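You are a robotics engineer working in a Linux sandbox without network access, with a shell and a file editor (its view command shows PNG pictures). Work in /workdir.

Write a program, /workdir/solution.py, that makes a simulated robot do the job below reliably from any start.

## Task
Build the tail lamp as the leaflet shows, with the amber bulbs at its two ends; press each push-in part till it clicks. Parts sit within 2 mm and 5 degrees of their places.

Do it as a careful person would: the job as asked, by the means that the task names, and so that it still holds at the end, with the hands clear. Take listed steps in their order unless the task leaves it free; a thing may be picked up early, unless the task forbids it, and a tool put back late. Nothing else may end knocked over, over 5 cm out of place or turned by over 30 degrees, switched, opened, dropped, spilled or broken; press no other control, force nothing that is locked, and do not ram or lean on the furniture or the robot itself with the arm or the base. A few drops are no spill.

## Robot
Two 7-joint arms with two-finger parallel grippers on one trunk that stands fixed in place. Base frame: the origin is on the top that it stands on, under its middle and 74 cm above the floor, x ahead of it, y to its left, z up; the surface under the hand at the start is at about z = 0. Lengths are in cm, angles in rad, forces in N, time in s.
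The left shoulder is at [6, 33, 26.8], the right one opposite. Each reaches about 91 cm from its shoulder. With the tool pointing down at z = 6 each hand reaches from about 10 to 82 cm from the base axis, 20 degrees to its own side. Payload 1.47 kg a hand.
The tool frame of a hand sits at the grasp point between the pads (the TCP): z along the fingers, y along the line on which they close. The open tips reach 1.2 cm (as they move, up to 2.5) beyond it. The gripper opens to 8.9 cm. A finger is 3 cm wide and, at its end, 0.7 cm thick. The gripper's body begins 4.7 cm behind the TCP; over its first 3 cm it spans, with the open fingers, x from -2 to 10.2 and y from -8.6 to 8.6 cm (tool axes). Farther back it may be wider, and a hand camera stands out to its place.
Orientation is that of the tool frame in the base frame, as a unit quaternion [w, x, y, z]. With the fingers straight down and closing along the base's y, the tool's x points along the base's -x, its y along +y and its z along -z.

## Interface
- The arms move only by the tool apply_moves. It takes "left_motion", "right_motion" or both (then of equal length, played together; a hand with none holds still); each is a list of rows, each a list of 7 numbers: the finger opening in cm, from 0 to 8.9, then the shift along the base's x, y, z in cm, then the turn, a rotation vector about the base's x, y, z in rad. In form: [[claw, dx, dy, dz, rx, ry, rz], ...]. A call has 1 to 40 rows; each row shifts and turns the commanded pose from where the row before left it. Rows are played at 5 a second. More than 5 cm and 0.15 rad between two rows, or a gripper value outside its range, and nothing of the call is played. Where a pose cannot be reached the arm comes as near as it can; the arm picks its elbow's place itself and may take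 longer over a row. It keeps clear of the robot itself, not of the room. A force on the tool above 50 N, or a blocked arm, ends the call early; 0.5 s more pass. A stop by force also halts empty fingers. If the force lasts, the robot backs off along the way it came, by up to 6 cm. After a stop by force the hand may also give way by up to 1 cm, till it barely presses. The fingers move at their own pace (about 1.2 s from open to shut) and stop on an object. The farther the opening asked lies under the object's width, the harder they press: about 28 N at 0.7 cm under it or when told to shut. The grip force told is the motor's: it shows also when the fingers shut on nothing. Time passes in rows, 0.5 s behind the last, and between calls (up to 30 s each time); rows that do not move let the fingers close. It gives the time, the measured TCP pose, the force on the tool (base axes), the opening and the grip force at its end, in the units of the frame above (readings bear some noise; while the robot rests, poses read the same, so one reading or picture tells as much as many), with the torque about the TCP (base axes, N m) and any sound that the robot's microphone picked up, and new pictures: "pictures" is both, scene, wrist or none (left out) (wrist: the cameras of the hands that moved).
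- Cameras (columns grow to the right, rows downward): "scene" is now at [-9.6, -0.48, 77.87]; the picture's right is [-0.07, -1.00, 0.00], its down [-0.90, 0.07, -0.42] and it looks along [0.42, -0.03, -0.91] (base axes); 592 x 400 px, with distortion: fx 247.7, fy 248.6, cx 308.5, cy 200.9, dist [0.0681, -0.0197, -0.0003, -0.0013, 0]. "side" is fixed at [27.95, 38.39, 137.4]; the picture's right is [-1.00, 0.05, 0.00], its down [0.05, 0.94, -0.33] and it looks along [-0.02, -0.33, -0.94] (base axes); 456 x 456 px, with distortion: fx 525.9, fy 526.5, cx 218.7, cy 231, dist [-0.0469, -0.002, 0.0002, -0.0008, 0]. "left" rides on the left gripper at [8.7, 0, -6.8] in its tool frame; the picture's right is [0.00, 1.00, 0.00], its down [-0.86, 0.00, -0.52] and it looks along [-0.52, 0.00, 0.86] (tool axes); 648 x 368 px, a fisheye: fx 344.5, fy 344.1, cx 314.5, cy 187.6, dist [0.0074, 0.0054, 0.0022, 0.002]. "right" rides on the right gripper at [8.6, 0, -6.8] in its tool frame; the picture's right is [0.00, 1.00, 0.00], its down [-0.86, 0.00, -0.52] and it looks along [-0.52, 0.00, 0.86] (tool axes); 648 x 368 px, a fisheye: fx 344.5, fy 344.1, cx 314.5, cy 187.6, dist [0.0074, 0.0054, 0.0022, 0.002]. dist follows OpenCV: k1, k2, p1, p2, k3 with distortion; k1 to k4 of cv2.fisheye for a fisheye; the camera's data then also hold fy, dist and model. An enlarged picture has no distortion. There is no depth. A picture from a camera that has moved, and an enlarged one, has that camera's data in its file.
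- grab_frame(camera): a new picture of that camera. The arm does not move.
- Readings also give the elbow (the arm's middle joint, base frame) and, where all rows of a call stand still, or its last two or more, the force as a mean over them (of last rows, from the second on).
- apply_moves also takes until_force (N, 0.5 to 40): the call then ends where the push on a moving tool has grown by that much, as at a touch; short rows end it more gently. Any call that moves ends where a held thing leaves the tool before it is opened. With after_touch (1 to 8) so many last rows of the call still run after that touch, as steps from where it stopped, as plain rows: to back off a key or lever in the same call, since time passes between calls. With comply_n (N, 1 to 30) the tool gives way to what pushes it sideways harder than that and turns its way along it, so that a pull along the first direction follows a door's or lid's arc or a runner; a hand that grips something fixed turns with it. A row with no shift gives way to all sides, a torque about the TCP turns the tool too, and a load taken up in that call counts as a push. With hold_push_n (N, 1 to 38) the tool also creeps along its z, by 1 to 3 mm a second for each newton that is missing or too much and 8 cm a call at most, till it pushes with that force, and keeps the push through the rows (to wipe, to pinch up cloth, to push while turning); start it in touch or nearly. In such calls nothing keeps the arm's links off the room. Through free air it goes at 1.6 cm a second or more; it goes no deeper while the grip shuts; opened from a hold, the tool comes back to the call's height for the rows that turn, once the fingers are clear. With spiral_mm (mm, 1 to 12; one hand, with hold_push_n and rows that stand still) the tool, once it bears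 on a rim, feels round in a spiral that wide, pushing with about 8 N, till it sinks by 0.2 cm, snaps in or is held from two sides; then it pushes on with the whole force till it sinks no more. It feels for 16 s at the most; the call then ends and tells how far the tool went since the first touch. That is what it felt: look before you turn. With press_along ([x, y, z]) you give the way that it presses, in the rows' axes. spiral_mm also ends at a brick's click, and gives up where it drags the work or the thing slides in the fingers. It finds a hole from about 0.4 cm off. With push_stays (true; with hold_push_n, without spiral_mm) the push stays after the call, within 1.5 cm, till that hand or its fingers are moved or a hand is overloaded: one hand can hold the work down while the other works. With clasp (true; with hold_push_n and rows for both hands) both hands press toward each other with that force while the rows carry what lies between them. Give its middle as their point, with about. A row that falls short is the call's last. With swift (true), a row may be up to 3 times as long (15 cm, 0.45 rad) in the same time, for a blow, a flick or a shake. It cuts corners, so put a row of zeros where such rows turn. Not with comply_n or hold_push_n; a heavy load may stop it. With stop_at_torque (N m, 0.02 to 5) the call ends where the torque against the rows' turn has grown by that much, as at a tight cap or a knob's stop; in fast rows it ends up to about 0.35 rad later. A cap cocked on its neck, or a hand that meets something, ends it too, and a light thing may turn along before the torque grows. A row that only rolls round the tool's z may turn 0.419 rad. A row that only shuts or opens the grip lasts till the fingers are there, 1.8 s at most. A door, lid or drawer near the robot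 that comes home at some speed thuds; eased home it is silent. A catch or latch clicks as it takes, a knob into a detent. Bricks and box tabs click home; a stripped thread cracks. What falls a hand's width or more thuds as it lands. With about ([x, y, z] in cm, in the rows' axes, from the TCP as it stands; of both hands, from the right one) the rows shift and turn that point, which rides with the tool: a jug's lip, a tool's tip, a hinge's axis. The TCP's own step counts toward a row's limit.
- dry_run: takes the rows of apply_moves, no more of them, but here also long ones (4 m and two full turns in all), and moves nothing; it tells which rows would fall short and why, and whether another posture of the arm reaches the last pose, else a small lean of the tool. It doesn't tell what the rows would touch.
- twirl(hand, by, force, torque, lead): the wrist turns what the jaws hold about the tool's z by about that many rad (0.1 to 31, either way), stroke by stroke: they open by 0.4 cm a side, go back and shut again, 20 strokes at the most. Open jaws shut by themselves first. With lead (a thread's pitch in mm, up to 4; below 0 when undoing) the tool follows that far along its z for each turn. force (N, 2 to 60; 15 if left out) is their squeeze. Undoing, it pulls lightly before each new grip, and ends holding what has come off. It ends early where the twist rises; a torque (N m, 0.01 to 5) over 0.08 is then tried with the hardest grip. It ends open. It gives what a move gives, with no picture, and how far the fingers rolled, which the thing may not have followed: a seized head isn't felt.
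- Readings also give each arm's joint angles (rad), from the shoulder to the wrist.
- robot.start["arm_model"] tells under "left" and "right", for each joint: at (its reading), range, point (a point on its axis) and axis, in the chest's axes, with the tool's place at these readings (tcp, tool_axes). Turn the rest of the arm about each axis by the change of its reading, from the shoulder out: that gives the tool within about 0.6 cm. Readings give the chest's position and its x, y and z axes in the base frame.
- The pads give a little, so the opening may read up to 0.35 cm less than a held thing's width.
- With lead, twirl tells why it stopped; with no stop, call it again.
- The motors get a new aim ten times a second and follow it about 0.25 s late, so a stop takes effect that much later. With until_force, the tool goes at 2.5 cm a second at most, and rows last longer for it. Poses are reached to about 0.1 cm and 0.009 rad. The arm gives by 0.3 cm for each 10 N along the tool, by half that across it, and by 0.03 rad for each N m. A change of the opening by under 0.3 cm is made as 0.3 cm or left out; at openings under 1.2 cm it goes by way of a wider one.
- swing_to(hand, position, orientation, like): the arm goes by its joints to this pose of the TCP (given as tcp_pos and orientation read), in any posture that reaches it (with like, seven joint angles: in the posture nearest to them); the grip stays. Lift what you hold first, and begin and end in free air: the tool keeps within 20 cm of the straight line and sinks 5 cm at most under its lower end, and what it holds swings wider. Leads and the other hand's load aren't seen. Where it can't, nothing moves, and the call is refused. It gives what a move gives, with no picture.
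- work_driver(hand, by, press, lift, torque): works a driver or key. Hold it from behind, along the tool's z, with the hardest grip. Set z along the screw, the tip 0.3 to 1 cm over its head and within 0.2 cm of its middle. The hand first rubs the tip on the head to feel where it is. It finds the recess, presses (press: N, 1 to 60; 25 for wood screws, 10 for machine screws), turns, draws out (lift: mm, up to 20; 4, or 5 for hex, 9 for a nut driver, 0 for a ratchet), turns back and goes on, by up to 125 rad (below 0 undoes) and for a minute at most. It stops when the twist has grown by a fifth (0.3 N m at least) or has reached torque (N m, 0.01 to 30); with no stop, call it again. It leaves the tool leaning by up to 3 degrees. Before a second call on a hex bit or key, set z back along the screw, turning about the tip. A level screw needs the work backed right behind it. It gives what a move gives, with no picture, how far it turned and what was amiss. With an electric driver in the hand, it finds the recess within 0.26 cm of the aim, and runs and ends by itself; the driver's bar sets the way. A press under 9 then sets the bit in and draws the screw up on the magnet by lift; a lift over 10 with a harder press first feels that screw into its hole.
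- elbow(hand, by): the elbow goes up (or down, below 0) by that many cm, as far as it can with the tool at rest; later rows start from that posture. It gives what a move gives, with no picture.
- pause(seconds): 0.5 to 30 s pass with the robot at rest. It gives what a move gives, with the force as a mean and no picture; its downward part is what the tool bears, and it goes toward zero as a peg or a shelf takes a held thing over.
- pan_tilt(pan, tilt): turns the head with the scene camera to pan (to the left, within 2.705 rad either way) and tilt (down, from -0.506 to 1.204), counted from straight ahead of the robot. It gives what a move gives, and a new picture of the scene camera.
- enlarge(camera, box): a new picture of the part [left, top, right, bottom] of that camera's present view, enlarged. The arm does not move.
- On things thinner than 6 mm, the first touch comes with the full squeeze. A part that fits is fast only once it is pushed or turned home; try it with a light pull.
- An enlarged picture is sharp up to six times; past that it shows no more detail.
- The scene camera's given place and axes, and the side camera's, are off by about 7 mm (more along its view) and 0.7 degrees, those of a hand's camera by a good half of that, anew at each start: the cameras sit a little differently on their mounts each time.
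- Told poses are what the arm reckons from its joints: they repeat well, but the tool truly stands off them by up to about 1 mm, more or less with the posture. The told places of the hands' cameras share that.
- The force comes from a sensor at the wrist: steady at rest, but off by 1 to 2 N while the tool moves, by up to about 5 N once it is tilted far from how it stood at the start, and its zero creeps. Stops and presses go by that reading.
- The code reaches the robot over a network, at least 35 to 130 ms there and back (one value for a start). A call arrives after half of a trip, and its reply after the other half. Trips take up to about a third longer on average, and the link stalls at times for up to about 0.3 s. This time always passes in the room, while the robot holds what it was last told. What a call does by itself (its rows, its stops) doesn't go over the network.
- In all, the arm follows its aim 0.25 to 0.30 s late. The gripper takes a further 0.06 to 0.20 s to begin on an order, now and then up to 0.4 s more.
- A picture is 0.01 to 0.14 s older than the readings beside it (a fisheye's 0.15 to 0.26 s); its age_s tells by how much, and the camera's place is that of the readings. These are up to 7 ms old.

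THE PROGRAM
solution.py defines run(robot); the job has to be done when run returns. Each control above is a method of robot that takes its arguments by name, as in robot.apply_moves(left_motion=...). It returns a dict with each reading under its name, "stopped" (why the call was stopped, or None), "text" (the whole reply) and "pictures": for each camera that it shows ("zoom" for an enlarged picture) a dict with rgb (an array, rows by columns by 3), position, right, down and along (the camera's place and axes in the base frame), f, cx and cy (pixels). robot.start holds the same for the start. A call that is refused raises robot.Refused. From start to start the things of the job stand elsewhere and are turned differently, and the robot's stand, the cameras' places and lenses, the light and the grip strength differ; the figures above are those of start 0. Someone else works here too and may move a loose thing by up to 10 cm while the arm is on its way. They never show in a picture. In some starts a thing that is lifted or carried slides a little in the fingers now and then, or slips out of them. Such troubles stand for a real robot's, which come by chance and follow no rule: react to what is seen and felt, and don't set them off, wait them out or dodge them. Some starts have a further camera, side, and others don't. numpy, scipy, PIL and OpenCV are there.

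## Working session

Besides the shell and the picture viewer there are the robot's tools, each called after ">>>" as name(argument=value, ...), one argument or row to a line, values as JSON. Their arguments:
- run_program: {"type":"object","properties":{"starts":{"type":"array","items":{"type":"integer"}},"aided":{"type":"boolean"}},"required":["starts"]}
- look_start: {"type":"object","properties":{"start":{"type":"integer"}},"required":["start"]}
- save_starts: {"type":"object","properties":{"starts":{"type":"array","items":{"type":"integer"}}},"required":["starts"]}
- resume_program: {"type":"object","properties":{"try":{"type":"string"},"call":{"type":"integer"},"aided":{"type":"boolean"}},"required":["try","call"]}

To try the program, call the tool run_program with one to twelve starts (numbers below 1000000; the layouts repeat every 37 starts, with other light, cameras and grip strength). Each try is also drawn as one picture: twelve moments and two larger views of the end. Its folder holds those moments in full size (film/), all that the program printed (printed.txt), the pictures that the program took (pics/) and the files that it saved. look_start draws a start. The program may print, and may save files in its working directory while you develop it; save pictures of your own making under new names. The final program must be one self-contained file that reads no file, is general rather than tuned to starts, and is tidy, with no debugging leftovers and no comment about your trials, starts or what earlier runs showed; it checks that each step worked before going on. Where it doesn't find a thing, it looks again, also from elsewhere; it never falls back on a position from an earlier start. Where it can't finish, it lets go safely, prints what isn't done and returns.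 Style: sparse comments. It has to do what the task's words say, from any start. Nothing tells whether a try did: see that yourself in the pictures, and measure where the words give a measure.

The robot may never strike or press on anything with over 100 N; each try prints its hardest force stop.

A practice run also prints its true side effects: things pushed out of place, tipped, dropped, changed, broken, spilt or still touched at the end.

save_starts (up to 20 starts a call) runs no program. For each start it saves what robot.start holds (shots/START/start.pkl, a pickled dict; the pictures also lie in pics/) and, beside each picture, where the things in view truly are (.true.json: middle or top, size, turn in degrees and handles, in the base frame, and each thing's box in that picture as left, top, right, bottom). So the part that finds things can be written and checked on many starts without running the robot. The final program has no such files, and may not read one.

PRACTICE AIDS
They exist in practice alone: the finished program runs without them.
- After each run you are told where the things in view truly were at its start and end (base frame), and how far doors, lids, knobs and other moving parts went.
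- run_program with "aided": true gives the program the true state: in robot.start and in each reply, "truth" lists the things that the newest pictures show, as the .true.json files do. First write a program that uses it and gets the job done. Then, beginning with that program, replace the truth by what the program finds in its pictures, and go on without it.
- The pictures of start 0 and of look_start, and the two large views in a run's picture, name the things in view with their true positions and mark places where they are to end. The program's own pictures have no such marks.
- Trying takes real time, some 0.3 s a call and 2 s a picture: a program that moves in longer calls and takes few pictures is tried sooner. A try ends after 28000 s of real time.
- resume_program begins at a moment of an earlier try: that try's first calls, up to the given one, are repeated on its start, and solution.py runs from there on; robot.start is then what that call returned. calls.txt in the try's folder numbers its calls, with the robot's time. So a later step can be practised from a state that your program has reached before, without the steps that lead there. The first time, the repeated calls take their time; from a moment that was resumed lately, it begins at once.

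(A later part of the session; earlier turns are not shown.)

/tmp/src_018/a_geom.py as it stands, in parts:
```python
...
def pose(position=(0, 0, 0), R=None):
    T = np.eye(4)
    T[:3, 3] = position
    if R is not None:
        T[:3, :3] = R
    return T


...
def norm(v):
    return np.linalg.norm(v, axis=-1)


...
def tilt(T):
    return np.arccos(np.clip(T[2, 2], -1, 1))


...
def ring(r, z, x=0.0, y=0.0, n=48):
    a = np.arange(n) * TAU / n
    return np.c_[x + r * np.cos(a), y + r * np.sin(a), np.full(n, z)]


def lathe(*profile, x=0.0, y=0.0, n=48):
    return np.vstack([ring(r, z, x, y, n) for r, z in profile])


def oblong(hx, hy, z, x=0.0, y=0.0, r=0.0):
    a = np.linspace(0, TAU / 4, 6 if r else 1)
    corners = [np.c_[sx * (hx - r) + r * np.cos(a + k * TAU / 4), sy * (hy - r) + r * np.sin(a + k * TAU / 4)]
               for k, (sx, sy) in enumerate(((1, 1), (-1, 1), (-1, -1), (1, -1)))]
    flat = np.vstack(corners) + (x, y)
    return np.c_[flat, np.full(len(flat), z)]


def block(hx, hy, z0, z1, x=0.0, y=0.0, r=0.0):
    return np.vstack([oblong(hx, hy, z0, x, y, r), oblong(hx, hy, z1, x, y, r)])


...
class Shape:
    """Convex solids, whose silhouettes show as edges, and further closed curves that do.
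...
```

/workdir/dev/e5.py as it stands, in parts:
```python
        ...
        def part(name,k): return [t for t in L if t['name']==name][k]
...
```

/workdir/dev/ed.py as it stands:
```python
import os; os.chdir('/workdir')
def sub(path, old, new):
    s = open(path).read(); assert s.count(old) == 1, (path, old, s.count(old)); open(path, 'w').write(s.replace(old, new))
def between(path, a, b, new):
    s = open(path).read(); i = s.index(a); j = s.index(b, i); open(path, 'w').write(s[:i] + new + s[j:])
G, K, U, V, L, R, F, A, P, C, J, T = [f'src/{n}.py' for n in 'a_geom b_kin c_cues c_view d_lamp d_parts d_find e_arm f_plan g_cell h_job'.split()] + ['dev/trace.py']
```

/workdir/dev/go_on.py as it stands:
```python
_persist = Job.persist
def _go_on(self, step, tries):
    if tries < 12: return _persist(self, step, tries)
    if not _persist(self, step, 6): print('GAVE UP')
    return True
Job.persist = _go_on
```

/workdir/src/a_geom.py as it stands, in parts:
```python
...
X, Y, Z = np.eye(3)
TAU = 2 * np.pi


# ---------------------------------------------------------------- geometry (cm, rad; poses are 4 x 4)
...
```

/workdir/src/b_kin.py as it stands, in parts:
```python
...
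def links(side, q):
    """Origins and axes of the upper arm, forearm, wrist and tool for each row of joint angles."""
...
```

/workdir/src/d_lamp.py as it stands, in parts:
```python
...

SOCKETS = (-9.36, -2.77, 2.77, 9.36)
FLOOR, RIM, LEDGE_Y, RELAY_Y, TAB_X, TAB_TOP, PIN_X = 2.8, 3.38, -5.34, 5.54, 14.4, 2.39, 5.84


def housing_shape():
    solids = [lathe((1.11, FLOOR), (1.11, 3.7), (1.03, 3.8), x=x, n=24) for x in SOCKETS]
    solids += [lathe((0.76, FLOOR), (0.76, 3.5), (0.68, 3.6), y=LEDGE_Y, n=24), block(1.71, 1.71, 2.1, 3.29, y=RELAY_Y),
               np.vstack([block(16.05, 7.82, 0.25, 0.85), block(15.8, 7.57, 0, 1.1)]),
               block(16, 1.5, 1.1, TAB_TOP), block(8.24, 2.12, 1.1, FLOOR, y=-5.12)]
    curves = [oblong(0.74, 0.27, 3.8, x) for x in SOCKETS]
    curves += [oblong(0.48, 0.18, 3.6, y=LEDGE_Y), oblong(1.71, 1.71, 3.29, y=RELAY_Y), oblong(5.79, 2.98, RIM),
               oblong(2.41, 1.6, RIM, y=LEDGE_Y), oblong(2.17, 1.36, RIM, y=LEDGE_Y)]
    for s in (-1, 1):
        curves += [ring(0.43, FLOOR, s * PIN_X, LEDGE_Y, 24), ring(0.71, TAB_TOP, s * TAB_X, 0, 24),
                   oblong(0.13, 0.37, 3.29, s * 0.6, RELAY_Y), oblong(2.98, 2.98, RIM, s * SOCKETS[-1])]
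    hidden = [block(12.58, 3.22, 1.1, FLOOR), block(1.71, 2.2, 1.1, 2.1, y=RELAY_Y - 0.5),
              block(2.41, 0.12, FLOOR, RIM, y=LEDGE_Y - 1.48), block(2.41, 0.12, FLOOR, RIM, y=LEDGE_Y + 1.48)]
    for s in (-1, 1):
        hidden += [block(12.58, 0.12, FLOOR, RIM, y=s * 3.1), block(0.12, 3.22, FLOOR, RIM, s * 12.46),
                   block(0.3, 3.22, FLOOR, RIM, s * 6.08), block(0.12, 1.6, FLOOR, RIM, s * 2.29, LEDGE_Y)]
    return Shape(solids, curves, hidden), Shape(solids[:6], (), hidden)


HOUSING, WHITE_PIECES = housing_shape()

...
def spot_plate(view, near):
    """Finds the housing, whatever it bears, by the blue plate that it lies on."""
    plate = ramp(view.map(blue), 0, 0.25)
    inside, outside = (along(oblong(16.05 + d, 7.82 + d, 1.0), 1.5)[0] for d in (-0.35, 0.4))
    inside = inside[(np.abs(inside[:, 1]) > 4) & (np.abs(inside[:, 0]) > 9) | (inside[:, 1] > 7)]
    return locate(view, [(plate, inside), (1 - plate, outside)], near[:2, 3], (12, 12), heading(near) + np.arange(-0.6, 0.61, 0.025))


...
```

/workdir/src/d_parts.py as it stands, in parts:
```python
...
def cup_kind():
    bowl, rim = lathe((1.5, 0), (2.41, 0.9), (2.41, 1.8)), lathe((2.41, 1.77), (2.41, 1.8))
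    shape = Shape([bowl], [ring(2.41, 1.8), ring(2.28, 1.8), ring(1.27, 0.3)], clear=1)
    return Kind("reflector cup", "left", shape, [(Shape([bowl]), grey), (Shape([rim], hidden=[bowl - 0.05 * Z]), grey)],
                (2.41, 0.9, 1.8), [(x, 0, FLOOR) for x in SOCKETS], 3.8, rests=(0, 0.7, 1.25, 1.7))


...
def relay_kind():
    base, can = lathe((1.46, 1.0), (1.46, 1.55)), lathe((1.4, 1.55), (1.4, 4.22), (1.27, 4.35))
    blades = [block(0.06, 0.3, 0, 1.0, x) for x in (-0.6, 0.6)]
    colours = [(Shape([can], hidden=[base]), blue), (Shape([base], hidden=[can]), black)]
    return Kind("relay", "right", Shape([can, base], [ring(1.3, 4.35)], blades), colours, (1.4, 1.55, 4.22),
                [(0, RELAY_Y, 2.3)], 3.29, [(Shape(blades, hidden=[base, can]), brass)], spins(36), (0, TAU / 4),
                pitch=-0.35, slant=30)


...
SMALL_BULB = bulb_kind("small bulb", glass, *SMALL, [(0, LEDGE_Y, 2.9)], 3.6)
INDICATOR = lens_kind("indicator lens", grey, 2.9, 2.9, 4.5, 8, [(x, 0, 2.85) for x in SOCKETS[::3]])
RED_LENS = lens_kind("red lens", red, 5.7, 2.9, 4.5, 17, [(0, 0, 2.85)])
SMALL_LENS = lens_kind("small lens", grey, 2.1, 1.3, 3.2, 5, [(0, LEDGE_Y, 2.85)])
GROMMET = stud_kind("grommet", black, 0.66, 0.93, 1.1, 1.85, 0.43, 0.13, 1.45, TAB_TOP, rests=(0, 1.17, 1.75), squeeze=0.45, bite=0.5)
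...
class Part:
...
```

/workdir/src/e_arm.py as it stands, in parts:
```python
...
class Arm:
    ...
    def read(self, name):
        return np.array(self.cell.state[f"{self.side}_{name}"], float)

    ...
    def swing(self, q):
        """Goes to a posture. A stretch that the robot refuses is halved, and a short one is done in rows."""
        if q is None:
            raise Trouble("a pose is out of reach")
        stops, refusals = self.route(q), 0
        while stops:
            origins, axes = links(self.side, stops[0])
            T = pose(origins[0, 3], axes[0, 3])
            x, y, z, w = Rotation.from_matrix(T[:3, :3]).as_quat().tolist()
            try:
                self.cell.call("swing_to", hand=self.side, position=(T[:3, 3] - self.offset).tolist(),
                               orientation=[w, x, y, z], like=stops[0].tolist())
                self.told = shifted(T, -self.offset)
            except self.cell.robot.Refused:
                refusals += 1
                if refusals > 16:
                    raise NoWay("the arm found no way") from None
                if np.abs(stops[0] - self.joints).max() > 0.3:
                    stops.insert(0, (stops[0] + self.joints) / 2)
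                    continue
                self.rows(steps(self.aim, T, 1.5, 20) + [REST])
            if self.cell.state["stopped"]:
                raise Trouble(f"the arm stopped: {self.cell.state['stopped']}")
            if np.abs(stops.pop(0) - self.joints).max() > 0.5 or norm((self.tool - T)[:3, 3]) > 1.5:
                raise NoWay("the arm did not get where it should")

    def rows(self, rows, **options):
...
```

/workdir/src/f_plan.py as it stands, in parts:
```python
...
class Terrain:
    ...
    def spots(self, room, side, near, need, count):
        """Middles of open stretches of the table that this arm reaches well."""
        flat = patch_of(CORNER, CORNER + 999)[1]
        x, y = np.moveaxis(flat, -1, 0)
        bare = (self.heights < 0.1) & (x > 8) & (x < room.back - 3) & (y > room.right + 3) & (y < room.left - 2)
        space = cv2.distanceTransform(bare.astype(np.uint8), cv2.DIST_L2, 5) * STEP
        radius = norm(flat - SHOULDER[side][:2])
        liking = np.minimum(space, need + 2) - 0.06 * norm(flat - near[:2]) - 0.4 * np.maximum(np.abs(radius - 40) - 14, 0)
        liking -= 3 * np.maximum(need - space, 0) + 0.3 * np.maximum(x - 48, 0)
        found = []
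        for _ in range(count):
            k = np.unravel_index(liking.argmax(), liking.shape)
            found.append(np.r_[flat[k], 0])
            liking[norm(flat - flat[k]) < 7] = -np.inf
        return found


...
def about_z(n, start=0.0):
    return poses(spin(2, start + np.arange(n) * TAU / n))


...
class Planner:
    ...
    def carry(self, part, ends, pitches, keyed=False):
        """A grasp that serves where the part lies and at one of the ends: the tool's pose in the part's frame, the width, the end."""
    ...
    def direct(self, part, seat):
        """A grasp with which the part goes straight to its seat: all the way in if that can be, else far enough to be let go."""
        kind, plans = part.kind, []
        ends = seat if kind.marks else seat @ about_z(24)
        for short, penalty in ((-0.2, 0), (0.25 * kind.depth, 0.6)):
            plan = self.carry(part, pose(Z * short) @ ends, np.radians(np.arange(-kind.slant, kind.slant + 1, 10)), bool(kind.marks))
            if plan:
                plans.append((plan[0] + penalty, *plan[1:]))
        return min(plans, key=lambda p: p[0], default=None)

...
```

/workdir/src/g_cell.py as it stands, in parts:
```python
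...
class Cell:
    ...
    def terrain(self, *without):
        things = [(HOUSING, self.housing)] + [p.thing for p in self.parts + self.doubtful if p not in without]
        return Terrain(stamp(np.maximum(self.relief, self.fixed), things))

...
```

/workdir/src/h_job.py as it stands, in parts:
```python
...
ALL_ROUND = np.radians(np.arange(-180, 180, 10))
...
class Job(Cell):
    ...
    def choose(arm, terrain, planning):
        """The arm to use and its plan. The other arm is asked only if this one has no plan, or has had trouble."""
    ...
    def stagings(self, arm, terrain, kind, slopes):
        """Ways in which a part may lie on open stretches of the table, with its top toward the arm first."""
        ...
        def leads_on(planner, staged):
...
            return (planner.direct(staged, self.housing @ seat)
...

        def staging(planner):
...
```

```bash
cd /workdir; cat src/h_job.py
```

```text
# ---------------------------------------------------------------- the job

ALL_ROUND = np.radians(np.arange(-180, 180, 10))
TAPS = [(s * x, y) for x, ys in ((0.16, [0]), (0.08, [0.14, -0.14]), (0.32, [0]), (0.24, [0.14, -0.14])) for y in ys for s in (1, -1)]


class Job(Cell):
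    @staticmethod
    def choose(arm, terrain, planning):
        """The arm to use and its plan. The other arm is asked only if this one has no plan, or has had trouble."""
        plans = []
        for hand in (arm, arm.other):
            plan = planning(Planner(hand, terrain))
            if plan:
                plans.append((plan[0], hand, plan[1:]))
                if not arm.shunned:
                    break
        return min(plans, key=lambda p: p[0], default=(0, arm, None))[1:]

    def pick(self, arm, part, grasp, width):
        kind, T = part.kind, part.pose @ grasp
        self.use(arm).rise()
        arm.grip(width + 0.7)
        way = way_out(T)
        slow = max((move(part.pose, kind.shape.corners) @ way).max() - (move(T, arm.tips) @ way).min(), 0) + 0.6
        arm.hover(T, way, slow)
        if arm.descend(T, slow, way) > 0.35:
            raise Trouble(f"the fingers met something beside the {kind.name}", part.middle)
        arm.grip(max(width - kind.squeeze, 0))
        if not width - 0.45 < arm.width < width + 0.3 or arm.width < arm.claw + 0.12:
            arm.grip(max(width, arm.width) + 0.7)
            raise Trouble(f"the fingers missed the {kind.name}", part.middle)
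        self.loose.remove(part)
        held = inv(arm.tool) @ part.pose
        held[1, 3] -= move(held, Z * (kind.low + kind.top) / 2)[1]
        arm.part, arm.span = Part(kind, held, 0.7), arm.width
        arm.rise()

    def study_hold(self, arm):
        """Measures how the part sits in the fingers, against the bare table."""
        arm.rise()
        terrain, part = self.terrain(), arm.part
        aim, radius = unit(move(inv(CAMERA), part.middle)), part.kind.shape.radius
        between = (arm.tool[:3, 3] + self.housing[:3, 3]) / 2
        for spot in terrain.spots(self.room, arm.side, between, min(1.5 * radius + 1, 6), 4):
            stands = Planner(arm, terrain).viewpoints(spot, 22, 1, aim)
            if stands:
                arm.swing(stands[0])
                break
        self.call("pause", seconds=0.5)
        found = find_held(self.picture(arm, move(arm.tool, part.middle), radius + 1), arm, True)
        if found.score < 0.2:
            raise Trouble(f"the {part.kind.name} is not seen in the fingers")
        arm.part = found

    def set_down(self, arm, T):
        arm.hover(T)
        arm.descend(shifted(T, -0.6 * Z), 1.6)
        self.loose.append(arm.release(1.0))
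        arm.rise()

    def stagings(self, arm, terrain, kind, slopes):
        """Ways in which a part may lie on open stretches of the table, with its top toward the arm first."""
        near = (ZONES[arm.side] + move(self.housing, Z)) / 2
        for slope in slopes:
            for spot in terrain.spots(self.room, arm.side, near, kind.shape.radius + 2.5, 4):
                ends = resting(kind, spot, slope)
                toward = ends[:, :3, 2] @ unit((SHOULDER[arm.side] - spot) * (1, 1, 0))
                yield from np.array_split(ends[np.argsort(-toward)], 3 if slope else 1)

    def put_aside(self, arm):
        """Lays the held part on the bare table, as nearly as it rests by itself."""
        part, terrain = arm.part, self.terrain()
        level = pose(R=turn(Z * (part.yaw if part.kind.round else np.round(part.yaw * 4 / TAU) * TAU / 4)))
        planner = Planner(arm, terrain)
        for raised in (0, 0.5):
            for ends in self.stagings(arm, terrain, part.kind, part.kind.rests + (0, 0.5, 1.0, 1.5, 2.2, np.pi)):
                tools = pose(Z * raised) @ ends @ level @ inv(part.pose)
                plan = planner.place(tools, arm.span)
                if plan:
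                    self.set_down(arm, tools[plan[1]])
                    return
        raise Trouble(f"there is no room to put the {part.kind.name} down")

    def restage(self, arm, part, seat=None):
        """Moves a part to where it can be taken for its seat, or at least stands it up further; tells whether there is a way."""
        kind = part.kind
        slopes = [s for s in (*kind.rests, np.pi) if -0.35 < tilt(part.pose) - s < 1.8] or kind.rests[:1]

        def leads_on(planner, staged):
            steeper = [s for s in kind.rests if 0.1 < tilt(staged.pose) - s < 1.8]
            return (planner.direct(staged, self.housing @ seat)
                    or any(planner.carry(staged, resting(kind, staged.middle * (1, 1, 0), s), ALL_ROUND) for s in steeper))

        def staging(planner):
            plans = []
            for ends in self.stagings(planner.arm, planner.terrain, kind, slopes):
                plan = planner.carry(part, ends, ALL_ROUND)
                if len(plans) > 7 or plan and plans and tilt(plan[3]) > tilt(plans[0][3]) + 0.1:
                    break
                if plan and (seat is None or leads_on(planner, Part(kind, plan[3]))):
                    return plan
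                plans += [plan] if plan else []
            return plans[part.tries % len(plans)] if plans else None

        arm, plan = self.choose(arm, self.terrain(part), staging)
        if plan:
            grasp, width, end = plan
            self.pick(arm, part, grasp, width)
            self.set_down(arm, end @ grasp)
            self.loose[-1].tries = part.tries
        return bool(plan)

    def make_room(self, part):
        """By turns, forgets what was taken to stand round a part, or moves away the neighbour that keeps the fingers from it."""
        def apart(other):
            return norm(other.middle - part.middle) - other.kind.shape.radius - part.kind.shape.radius

        if part.tries % 2:
            reach = part.kind.shape.radius + 2
            patch = patch_of(part.middle[:2] - reach, part.middle[:2] + reach)[0]
            self.relief[patch] = np.minimum(self.relief[patch], TRAY_TOP)
            self.doubtful = [other for other in self.doubtful if apart(other) > 3]
            return
        for other in sorted((p for p in self.loose if p is not part and apart(p) < 5), key=apart)[:3]:
            if self.restage(self.inspect(other)[0], other):
                return
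        raise Trouble(f"the fingers find no way to the {part.kind.name}")

    def line_up(self, arm, seat, twist):
        """Brings the held part over its seat, by what the camera shows of both.

        Gives the tool's pose with the part home, and whether the fingers have room to go that far."""
        kind, lost = arm.part.kind, False
        for attempt in range(6):
            planner = Planner(arm, self.terrain())
            ends = seat @ (about_z(2, twist) if kind.marks else about_z(24, arm.part.yaw))
            for short in np.array([0, 0.3, 0.55]) * kind.depth:
                tools = pose(Z * short) @ self.housing @ ends @ inv(arm.part.pose)
                plan = planner.place(tools, arm.span)
                if plan:
                    break
            else:
                raise Trouble(f"the {kind.name} cannot be fitted as it is held")
            k = plan[1]
            arm.hover(tools[k])
            self.call("pause", seconds=0.5)
            view = self.picture(arm, (move(self.housing, seat[:3, 3]) + move(arm.tool, arm.part.middle)) / 2, kind.shape.radius + 6)
            if attempt < 2 and find_held(view, arm, False) is not arm.part:
                self.study_hold(arm)
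                continue
            covered = [(kind.shape, arm.tool @ arm.part.pose)] + [p.thing for p in self.parts]
            seen, score = refit_housing([view.without(covered, 0.1)], self.housing, seat[:3, 3])
            if score < 0.25 and not lost:
                self.refind_housing(arm)
                lost = True
                continue
            seen = seen if score > 0.25 else self.housing
            self.housing, T = flat_on_table(seen), seen @ ends[k] @ inv(arm.part.pose)
            error = difference(tools[k], shifted(T, Z * short))
            if norm(error[:3]) < 0.4 and norm(error[3:]) < 0.06:
                return T, not short
        raise Trouble(f"the {kind.name} does not line up with its seat")

    def clicked(self, kind, heard):
        """Whether the part has clicked home since that many sounds were heard. Cups and collars do not click."""
        return kind not in (CUP, COLLAR) and self.sounds[heard:][-1:] == ["snap"]

    @staticmethod
    def tap_in(arm, T, inside):
        """Taps round the seat till a soft part sinks in; a spiral would wring it in the fingers."""
        across = unit(np.cross(T[:3, 1], Z))
        for x, y in TAPS:
            arm.rows([np.r_[0.35 * Z, 0, 0, 0], REST])
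            arm.descend(shifted(T, x * across + y * np.cross(Z, across) - 0.4 * Z), arm.part.kind.depth + 0.6, pace=0.07)
            if arm.tool[2, 3] < inside:
                return

    def insert(self, arm, seat):
        """Sets the held part into its seat and lets go; tells whether it has clicked."""
        kind, heard = arm.part.kind, len(self.sounds)
        for twist in (0, 0.12, -0.12) if kind.round and kind.marks else (0, 0):
            T, roomy = self.line_up(arm, seat, twist)
            inside = T[2, 3] + 0.5 * kind.depth + (0.05 if kind in (RELAY, GROMMET) else 0.16)
            if not arm.descend(shifted(T, -0.55 * Z), max(kind.depth, 0 if kind.round else 1.8) + 1.05, pace=0.1):
                continue
            if arm.tool[2, 3] > inside and kind is GROMMET:
                self.tap_in(arm, T, inside)
            elif arm.tool[2, 3] > inside:
                arm.push(8, spiral_mm=3)
            if arm.tool[2, 3] < inside:
                firm = roomy and T[2, 2] < -0.97 and kind not in (CUP, GROMMET, COLLAR)
                arm.push(kind.force if firm else 5, comply_n=2)
                arm.release()
                self.loose.append(Part(kind, self.housing @ seat))
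                arm.rise()
                return self.clicked(kind, heard)
            self.study_hold(arm)
        raise Trouble(f"the {kind.name} does not find its seat")

    def press(self, arm, kind, seat):
        """Presses a part with the shut fingers; tells whether it is home."""
        top, asides, heard = move(self.housing @ seat, Z * kind.height), (0, 0.4, -0.4, 0.8, -0.8), len(self.sounds)
        tools = np.concatenate([pose(top) @ about_z(24) @ pose(R=DOWN) @ pose((x, 0, 0.15 - fingertip(0))) for x in asides])
        for _ in range(3):
            extra = 0.6 * np.repeat(np.square(asides), 24) + 0.1 * norm(tools[:, :3, 0] - arm.tool[:3, 0])
            arm, plan = self.choose(arm, self.terrain(), lambda planner: planner.place(pose(0.35 * Z) @ tools, 0, extra))
            if not plan:
                raise Trouble(f"the fingers find no way to press the {kind.name}")
            T = tools[plan[0]]
            self.use(arm).rise()
            arm.grip(0)
            arm.hover(T)
            touched = arm.descend(shifted(T, -0.5 * Z), kind.depth + 1.6)
            pressed = touched and arm.tool[2, 3] < T[2, 3] + 0.6 * min(kind.depth, 1) + 0.1 and arm.push(kind.force + 2, comply_n=2)
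            over = arm.tool[2, 3] - T[2, 3]
            arm.rise()
            if self.clicked(kind, heard) or pressed or not touched:
                return self.clicked(kind, heard) or abs(over) < 0.3
            arm.shunned.append(T)
        return False

    def sits(self, part, seat, views):
        """Whether the part is in its seat, if not yet home."""
        if norm(part.pose[:3, 3] - move(self.housing, seat[:3, 3])) > 1.5:
            return False
        seen, score = refit_housing([view.without([part.thing], 0.1) for view in views], self.housing, seat[:3, 3])
        off = inv((seen if score > 0.15 else self.housing) @ seat) @ part.pose
        return norm(off[:2, 3]) < 0.3 and off[2, 3] < 0.6 * part.kind.depth and tilt(off) < 0.17

    def work_on(self, kind, seat):
        """One round of work toward filling a seat; tells whether it is filled."""
        if kind in self.dropped or not any(p.kind is kind for p in self.loose):
            self.search(kind)
        place = move(self.housing, seat[:3, 3])
        part = min((p for p in self.loose if p.kind is kind), key=lambda p: (norm(p.middle - place) > 4, p.tries, -p.score))
        part.tries += 1
        arm, views = self.inspect(part)
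        if self.sits(part, seat, views):
            part.pose = self.housing @ seat
            home = kind is CUP or self.press(arm, kind, seat)
        else:
            arm, plan = self.choose(arm, self.terrain(part), lambda planner: planner.direct(part, self.housing @ seat))
            if not plan:
                if not self.restage(arm, part, seat):
                    self.make_room(part)
                return False
            self.pick(arm, part, *plan[:2])
            self.study_hold(arm)
            home = self.insert(arm, seat) or kind is not CUP and self.press(arm, kind, seat)
            part = self.loose[-1]
        if home:
            self.loose.remove(part)
        return home

    def free_hands(self):
        for arm in self.arms.values():
            try:
                arm.rise()
                if arm.part:
                    self.put_aside(arm)
            except Trouble as trouble:
                print(f"Putting a part down: {trouble}.")
                if arm.part:
                    for _ in range(8):
                        if arm.descend(shifted(arm.aim, -3 * Z), 3):
                            break
                    self.loose.append(arm.release())
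                arm.rise()

    def recover(self, trouble):
        """Notes the pose that gave trouble, empties the hands and looks again at what has changed."""
        for arm in self.arms.values():
            arm.shunned, arm.goal = arm.shunned + [arm.goal] * (arm.goal is not None), None
        for _ in range(2):
            try:
                self.free_hands()
                if trouble.place is not None:
                    self.survey(trouble.place, 30)
                return
            except Trouble as further:
                print(f"Recovering: {further}.")

    def persist(self, step, tries):
        for _ in range(tries):
            try:
                if step() is not False:
                    return True
            except Trouble as trouble:
                print(f"Trying again: {trouble}.")
                self.recover(trouble)
        return False

    def build(self):
        """Does the job, and returns what is left of it."""
        todo = [(kind, seat) for kind in LEAFLET_ORDER for seat in kind.seats]
        if not self.persist(self.get_bearings, 3):
            return todo
        for side in ("right", "left"):
            self.persist(lambda: self.survey(ZONES[side], 40, [k for k in LEAFLET_ORDER if k.side == side]), 2)
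        while todo and self.persist(lambda: bool(self.work_on(*todo[0])), 12):
            self.fitted.append(Part(*todo.pop(0)))
            for arm in self.arms.values():
                arm.shunned, arm.goal = [], None
        return todo


def run(robot):
    job = Job(robot)
    left = job.build()
    for arm in job.arms.values():
        job.persist(arm.park, 2)
    print("Not fitted: " + ", ".join(kind.name for kind, _ in left) + "." if left else "The tail lamp is built.")
```

```bash
cd /workdir; cp -r src /tmp/src_before24; cat > /tmp/e4.py <<'EOF'
exec(open('/workdir/dev/ed.py').read())
sub(G, "TAU = 2 * np.pi\n", "TAU = 2 * np.pi\nREST = np.zeros(6)\n")
# A
sub(R, "pitch=-0.35, slant=30", "pitch=-0.55, slant=30")
# B
sub(J, "inside = T[2, 3] + 0.5 * kind.depth + (0.05", "inside = T[2, 3] + min(0.5 * kind.depth, 0.45) + (0.05")
# C
sub(L, "SOCKETS = (-9.36, -2.77, 2.77, 9.36)", "SOCKETS = (-9.3, -2.75, 2.75, 9.3)")
sub(L, "2.8, 3.38, -5.34, 5.54, 14.4, 2.39, 5.84", "2.8, 3.38, -5.3, 5.5, 14.3, 2.39, 5.8")
between(L, "def housing_shape():", "HOUSING, WHITE_PIECES", '''def housing_shape():
    solids = [lathe((1.1, FLOOR), (1.1, 3.7), (1.02, 3.8), x=x, n=24) for x in SOCKETS]
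    solids += [lathe((0.755, FLOOR), (0.755, 3.5), (0.675, 3.6), y=LEDGE_Y, n=24), block(1.7, 1.7, 2.1, 3.29, y=RELAY_Y),
               np.vstack([block(15.95, 7.77, 0.25, 0.85), block(15.7, 7.52, 0, 1.1)]),
               block(15.9, 1.49, 1.1, TAB_TOP), block(8.19, 2.1, 1.1, FLOOR, y=-5.09)]
    curves = [oblong(0.735, 0.27, 3.8, x) for x in SOCKETS]
    curves += [oblong(0.48, 0.18, 3.6, y=LEDGE_Y), oblong(1.7, 1.7, 3.29, y=RELAY_Y), oblong(5.75, 2.96, RIM),
               oblong(2.39, 1.59, RIM, y=LEDGE_Y), oblong(2.16, 1.35, RIM, y=LEDGE_Y)]
    for s in (-1, 1):
        curves += [ring(0.43, FLOOR, s * PIN_X, LEDGE_Y, 24), ring(0.705, TAB_TOP, s * TAB_X, 0, 24),
                   oblong(0.13, 0.37, 3.29, s * 0.6, RELAY_Y), oblong(2.96, 2.96, RIM, s * SOCKETS[-1])]
    hidden = [block(12.5, 3.2, 1.1, FLOOR), block(1.7, 2.2, 1.1, 2.1, y=RELAY_Y - 0.5),
              block(2.39, 0.12, FLOOR, RIM, y=LEDGE_Y - 1.47), block(2.39, 0.12, FLOOR, RIM, y=LEDGE_Y + 1.47)]
    for s in (-1, 1):
        hidden += [block(12.5, 0.12, FLOOR, RIM, y=s * 3.08), block(0.12, 3.2, FLOOR, RIM, s * 12.38),
                   block(0.3, 3.2, FLOOR, RIM, s * 6.04), block(0.12, 1.59, FLOOR, RIM, s * 2.28, LEDGE_Y)]
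    return Shape(solids, curves, hidden), Shape(solids[:6], (), hidden)


''')
sub(L, "oblong(16.05 + d, 7.82 + d, 1.0)", "oblong(15.95 + d, 7.77 + d, 1.0)")
sub(R, "lathe((1.5, 0), (2.41, 0.9), (2.41, 1.8)), lathe((2.41, 1.77), (2.41, 1.8))", "lathe((1.5, 0), (2.4, 0.9), (2.4, 1.8)), lathe((2.4, 1.77), (2.4, 1.8))")
sub(R, "[ring(2.41, 1.8), ring(2.28, 1.8)", "[ring(2.4, 1.8), ring(2.27, 1.8)")
sub(R, "(2.41, 0.9, 1.8), [(x", "(2.4, 0.9, 1.8), [(x")
sub(R, "grey, 2.9, 2.9, 4.5, 8", "grey, 2.88, 2.88, 4.5, 8")
sub(R, "red, 5.7, 2.9, 4.5, 17", "red, 5.66, 2.88, 4.5, 17")
sub(R, "grey, 2.1, 1.3, 3.2, 5", "grey, 2.08, 1.28, 3.2, 5")
# D
sub(P, """        ends = seat if kind.marks else seat @ about_z(24)
        for short, penalty in ((-0.2, 0), (0.25 * kind.depth, 0.6)):
            plan = self.carry(part, pose(Z * short) @ ends, np.radians(np.arange(-kind.slant, kind.slant + 1, 10)), bool(kind.marks))
""", """        ends = seat if kind.marks else seat @ about_z(24)
        slant = min(kind.slant + 10 * max(part.tries - 3, 0), 50)
        for short, penalty in ((-0.2, 0), (0.25 * kind.depth, 0.6)):
            plan = self.carry(part, pose(Z * short) @ ends, np.radians(np.arange(-slant, slant + 1, 10)), bool(kind.marks))
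""")
# E
sub(P, "liking -= 3 * np.maximum(need - space, 0) + 0.3 * np.maximum(x - 48, 0)", "liking -= 3 * np.maximum(need - space, 0) + 0.3 * np.maximum(np.abs(x - 36) - 12, 0)")
sub(J, '''        """The arm to use and its plan. The other arm is asked only if this one has no plan, or has had trouble."""''',
 '''        """The arm to use and its plan. The other arm is asked only if this one has no good plan, or has had trouble."""''')
sub(J, "                if not arm.shunned:\n", "                if plan[0] < 5 and not arm.shunned:\n")
between(J, "        def staging(planner):", "        arm, plan = self.choose(arm, self.terrain(part), staging)", '''        def staging(planner):
            plans = []
            for ends in self.stagings(planner.arm, planner.terrain, kind, slopes):
                plan = planner.carry(part, ends, ALL_ROUND)
                if plan:
                    useful = seat is None or leads_on(planner, Part(kind, plan[3]))
                    plans.append((plan[0] + 2 * tilt(plan[3]) + (0 if useful else self.random.uniform(20, 25)), *plan[1:]))
                    if len(plans) > 7 or sum(p[0] < 20 for p in plans) > 2:
                        break
            return min(plans, key=lambda p: p[0], default=None)

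''')
# F
sub(A, """            if np.abs(stops.pop(0) - self.joints).max() > 0.5 or norm((self.tool - T)[:3, 3]) > 1.5:
""", """            stops.pop(0)
            if norm(links(self.side, self.joints)[0] - origins).max() > 6 or norm((self.tool - T)[:3, 3]) > 1.5:
""")
EOF
python /tmp/e4.py; ./mk.sh dev dev/go_on.py; cat src/b_kin.py | sed -n 1,94p; cat /tmp/t8.py; cat /tmp/t4.py
```

```text
2019 solution.py


# ---------------------------------------------------------------- the arms and the room

SHOULDER = {"left": np.array([6, 33, 26.8]), "right": np.array([6, -33, 26.8])}
SIGNS = {"left": np.array([-1, 1, -1, 1, -1, 1, -1.0]), "right": np.ones(7)}
UPPER, FORE, WRIST, HAND = np.array([[5.25, 0, 29.3], [-7.75, 0, 34.25], [-7.6, 0, 9.7], [0, 0, 14.98]])
LOWEST = np.array([-2.1, -1.4, -2.1, 0.1, -2.0, -0.4, -3.05])
HIGHEST = np.array([2.1, 1.7, 2.1, 3.02, 2.0, 2.45, 3.05])
WAITING = np.array([0, -0.6, 0, 1.6, 0, 2.14, 0])
REACHING = np.array([0, -0.1, 0, 1.8, 0, 1.44, 0])
FLANGE = np.diag([-1.0, -1, 1])
DOWN = np.diag([-1.0, 1, -1])
CAMERA = pose((8.66, 0, -6.78), turn(Y * -0.544) @ turn(Z * TAU / 4))
OPEN = 8.9
# Balls that cover an arm: link, place on it, radius toward the room, radius toward the robot.
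BALLS = np.array([
    (0, 0, 0, 10, 10.5, 5), (0, 0, 0, 20, 10, 5), (0, 5.25, 0, 29.3, 12, 8),
    (1, -7.75, 0, 8, 11, 7), (1, -7.75, 0, 17, 7.5, 5), (1, -7.75, 0, 26, 8, 5),
    (2, 0, 0, 0, 9, 6), (2, -7.6, 0, 0, 7, 5), (2, -7.6, 0, 7, 4.5, 4.2),
    (3, 0, 0, -13, 4.5, 4.2), (3, 0, 2.2, -8.5, 3.8, 3.6), (3, 0, -2.2, -8.5, 3.8, 3.6),
    (3, 0, 6, -4.5, 2.6, 2.2), (3, 0, -6, -4.5, 2.6, 2.2), (3, -4, 0, -8.8, 2.6, 2.4), (3, -4, 0, -11.2, 2.6, 2.4),
    (3, 9.3, 0, -7.8, 2.6, 2.4), (3, 5.8, 0, -10.7, 2, 1.8)])
LINK = BALLS[:, 0].astype(int)


def spin(axis, angles):
    c, s = np.cos(angles), np.sin(angles)
    R = np.zeros(np.shape(angles) + (3, 3))
    i, j = (axis + 1) % 3, (axis + 2) % 3
    R[..., axis, axis], R[..., i, i], R[..., j, j], R[..., j, i], R[..., i, j] = 1, c, c, s, -s
    return R


def links(side, q):
    """Origins and axes of the upper arm, forearm, wrist and tool for each row of joint angles."""
    q = np.atleast_2d(q) * SIGNS[side]
    upper = spin(2, q[:, 0]) @ spin(1, q[:, 1]) @ spin(2, q[:, 2])
    fore = upper @ spin(1, q[:, 3])
    wrist = fore @ spin(2, q[:, 4]) @ spin(1, q[:, 5])
    tool = wrist @ spin(2, q[:, 6]) @ FLANGE
    steps = np.stack([0 * upper[:, 0] + SHOULDER[side], upper @ UPPER, fore @ FORE, wrist @ WRIST + tool @ HAND], 1)
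    return steps.cumsum(1), np.stack([upper, fore, wrist, tool], 1)


def balls(side, q):
    origins, axes = links(side, q)
    return origins[:, LINK] + np.einsum("nbij,bj->nbi", axes[:, LINK], BALLS[:, 1:4])


def postures(side, T, n=120):
    """All joint angles that put the tool at T, one family for each angle of the last joint."""
    q7 = np.linspace(-2.95, 2.95, n)
    wrist = T[:3, :3] @ FLANGE @ spin(2, -q7)
    reach = T[:3, 3] - T[:3, :3] @ HAND - wrist @ WRIST - SHOULDER[side]
    bend = ((reach ** 2).sum(1) - UPPER @ UPPER - FORE @ FORE) / (2 * norm(UPPER) * norm(FORE))
    q4 = np.arccos(np.clip(bend, -1, 1)) + np.arctan2(UPPER[0], UPPER[2]) - np.arctan2(FORE[0], FORE[2])
    in_fore, in_wrist = spin(1, -q4) @ UPPER + FORE, np.einsum("nji,nj->ni", wrist, reach)
    sine = -in_wrist[:, 1] / np.minimum(in_fore[:, 0], -1e-6)
    valid = (np.abs(bend) < 1) & (np.abs(sine) < 1)
    found = []
    for q5 in (np.arcsin(np.clip(sine, -1, 1)), wrap(np.pi - np.arcsin(np.clip(sine, -1, 1)))):
        q6 = wrap(np.arctan2(in_fore[:, 0] * np.cos(q5), in_fore[:, 2]) - np.arctan2(in_wrist[:, 0], in_wrist[:, 2]))
        R = wrist @ spin(1, -q6) @ spin(2, -q5) @ spin(1, -q4)
        for s in (1, -1):
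            shoulder = (np.arctan2(s * R[:, 1, 2], s * R[:, 0, 2]), s * np.arccos(np.clip(R[:, 2, 2], -1, 1)),
                        np.arctan2(s * R[:, 2, 1], -s * R[:, 2, 0]))
            found.append(np.stack([*shoulder, q4, q5, q6, q7], 1)[valid])
    q = np.vstack(found) * SIGNS[side]
    return q[((q > LOWEST + 0.06) & (q < HIGHEST - 0.06)).all(1)]


class Room:
    """What the arms must keep off: the table, two walls, the leaflet and the robot's own columns."""

    def __init__(self):
        self.right, self.back, self.left = -52.0, 66.0, 54.0
        self.leaflet, self.half = pose((49, 5, 0)), 35.0

    def gap(self, points, radius):
        x, y, z = np.moveaxis(points, -1, 0)
        behind, aside, _ = np.moveaxis(move(inv(self.leaflet), points), -1, 0)
        outside = np.stack([z * 0.515 - behind * 0.857, np.abs(aside) - self.half, z - 26])
        leaflet = np.where(outside.max(0) > 0, norm(np.moveaxis(np.maximum(outside, 0), 0, -1)), outside.max(0))
        shelf = np.maximum(self.left + 2 - y, z - 16)
        return np.min([y - self.right, self.back - x, leaflet, shelf, z], axis=0) - radius

    @staticmethod
    def gap_to_robot(points, radius):
        x, y, z = np.moveaxis(points, -1, 0)
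        gaps = [np.hypot(x + np.maximum(z - 30, 0) * 0.18, y) - np.where(z < 3, 6.5, np.where(z > 62, 9, 3.5))]
        for sx, sy, sz in SHOULDER.values():
            gaps += [np.hypot(np.hypot(x - sx, y - sy), np.maximum(z - sz, 0)) - 7.1, norm(points - (sx, sy, sz)) - 11]
        return np.min(gaps, axis=0) - radius
import sys
sys.argv=['x']
exec(open('/workdir/dev/lv.py').read())
ims=[];tags=[]
for s,n in ((18,96),(18,104),(14,107),(14,113)):
    R=Run(23,s);v=R.view(n);l=v.l;kind=KINDS[l['held'][0]];tool=l['tool'];P=l['held'][1];span=l['width']
    about = tool @ pose(np.clip(move(P, Z * (kind.low + kind.top) / 2), (-1.2, 0, -1), (1.2, 0, fingertip(span) - 0.3)))
    def attempt(T, spread, reaches):
        if len(reaches) > 3: T = fit([v], kind.colours, T, spread, reaches, about, 0.02, 0.03)
        T = fit([v], kind.looks, T, spread, reaches[-3:], about, 0.02, 0.03)
        return agreement([v], kind.looks, T, 0.06), T
    still, slid = (0.06, 0.05, 0.08, 0.01, 0.02, 0.01), (0.1, 0.05, 0.5, 0.01, 0.15, 0.01)
    res=[('still',attempt(tool@P,still,(.2,.1,.07))),('slid',attempt(tool@P,slid,(0.6, 0.35, 0.2, 0.1, 0.07)))]
    for z in (0,.6,1.2,1.8):
        for p in (0,-.35,-.8): res.append((f'{z}/{p}',attempt(nudged(about, np.array([0, 0, z, 0, p, 0])) @ inv(about) @ tool @ P, slid, (0.4, 0.25, 0.12, 0.07))))
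    print(s,n,' '.join(f"{k}:{sc:.2f}+{agreement([v],kind.marks,T,.06):.2f}({(inv(tool)@T@pose(kind.shape.middle))[2,3]-move(P,kind.shape.middle)[2]:.1f},{rotvec((inv(tool)@T@inv(P))[:3,:3])[1]:.2f})" for k,(sc,T) in res))
    for k,(sc,T) in (res[0],max(res,key=lambda r:r[1][0])): ims.append(overlay(v,[(kind.name,T)]));tags.append(f'{s}:{n} {k} {sc:.2f}')
mont(ims,4,'/workdir/pics/m.png',.7,tags)
exec(open('/workdir/dev/fake.py').read())
r,j=bench(pose((29.34,-4.9,0),turn(Z*np.radians(-177))))
def chain(part,seat):
    j.loose=[part];t=time.time();txt=f'{part.kind.name} {part.middle.round(1)} t{np.degrees(tilt(part.pose)):.0f}:'
    for n in range(5):
        part.tries+=1
        arms=j.arms_for(part.middle,part.kind.side)
        arm,plan=j.choose(arms[0],j.terrain(part),lambda pl:pl.direct(part,j.housing@seat))
        if plan: txt+=f' DIRECT {arm.side[0]} t{tl(part.pose@plan[0]):.0f}';break
        g={}
        j.pick=lambda arm,part,gr,w: g.update(g=gr,a=arm.side[0],t=tl(part.pose@gr))
        def sd(arm,T): j.loose=[Part(part.kind,T@inv(g['g']))]; g['u']=tl(T)
        j.set_down=sd
        if not j.restage(arm,part,seat): txt+=' NONE';break
        part=j.loose[0];txt+=f" {g['a']}{g['t']:.0f}/{g['u']:.0f}>{part.middle[:2].round()}t{np.degrees(tilt(part.pose)):.0f}"
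    print(txt,'%.0fs'%(time.time()-t),flush=True)
j.fitted=[Part(k,s) for k in LEAFLET_ORDER[:1] for s in k.seats]
for k in range(0,12,2): chain(lying(AMBER,23.1,8.85,TAU/4,k),AMBER.seats[1])
for k in range(0,12,3): chain(lying(SMALL_BULB,18,40,TAU/4,k),SMALL_BULB.seats[0])
j.fitted=[Part(k,s) for k in LEAFLET_ORDER[:8] for s in k.seats]
for x,y in ((14.7,37.4),(24,53),(30,30)):
    for s in (0,1.17,np.pi): chain(lying(GROMMET,x,y,s),GROMMET.seats[0])
j.fitted=[Part(k,s) for k in LEAFLET_ORDER[:10] for s in k.seats]
for x,y in ((17,-37),(30,-30)):
    chain(lying(RELAY,x,y,0),RELAY.seats[0])
    for k in (0,3,6,9):
        p=lying(RELAY,x,y,TAU/4,k); p.pose=p.pose@pose(R=turn(Z*k*.37)); chain(p,RELAY.seats[0])
```

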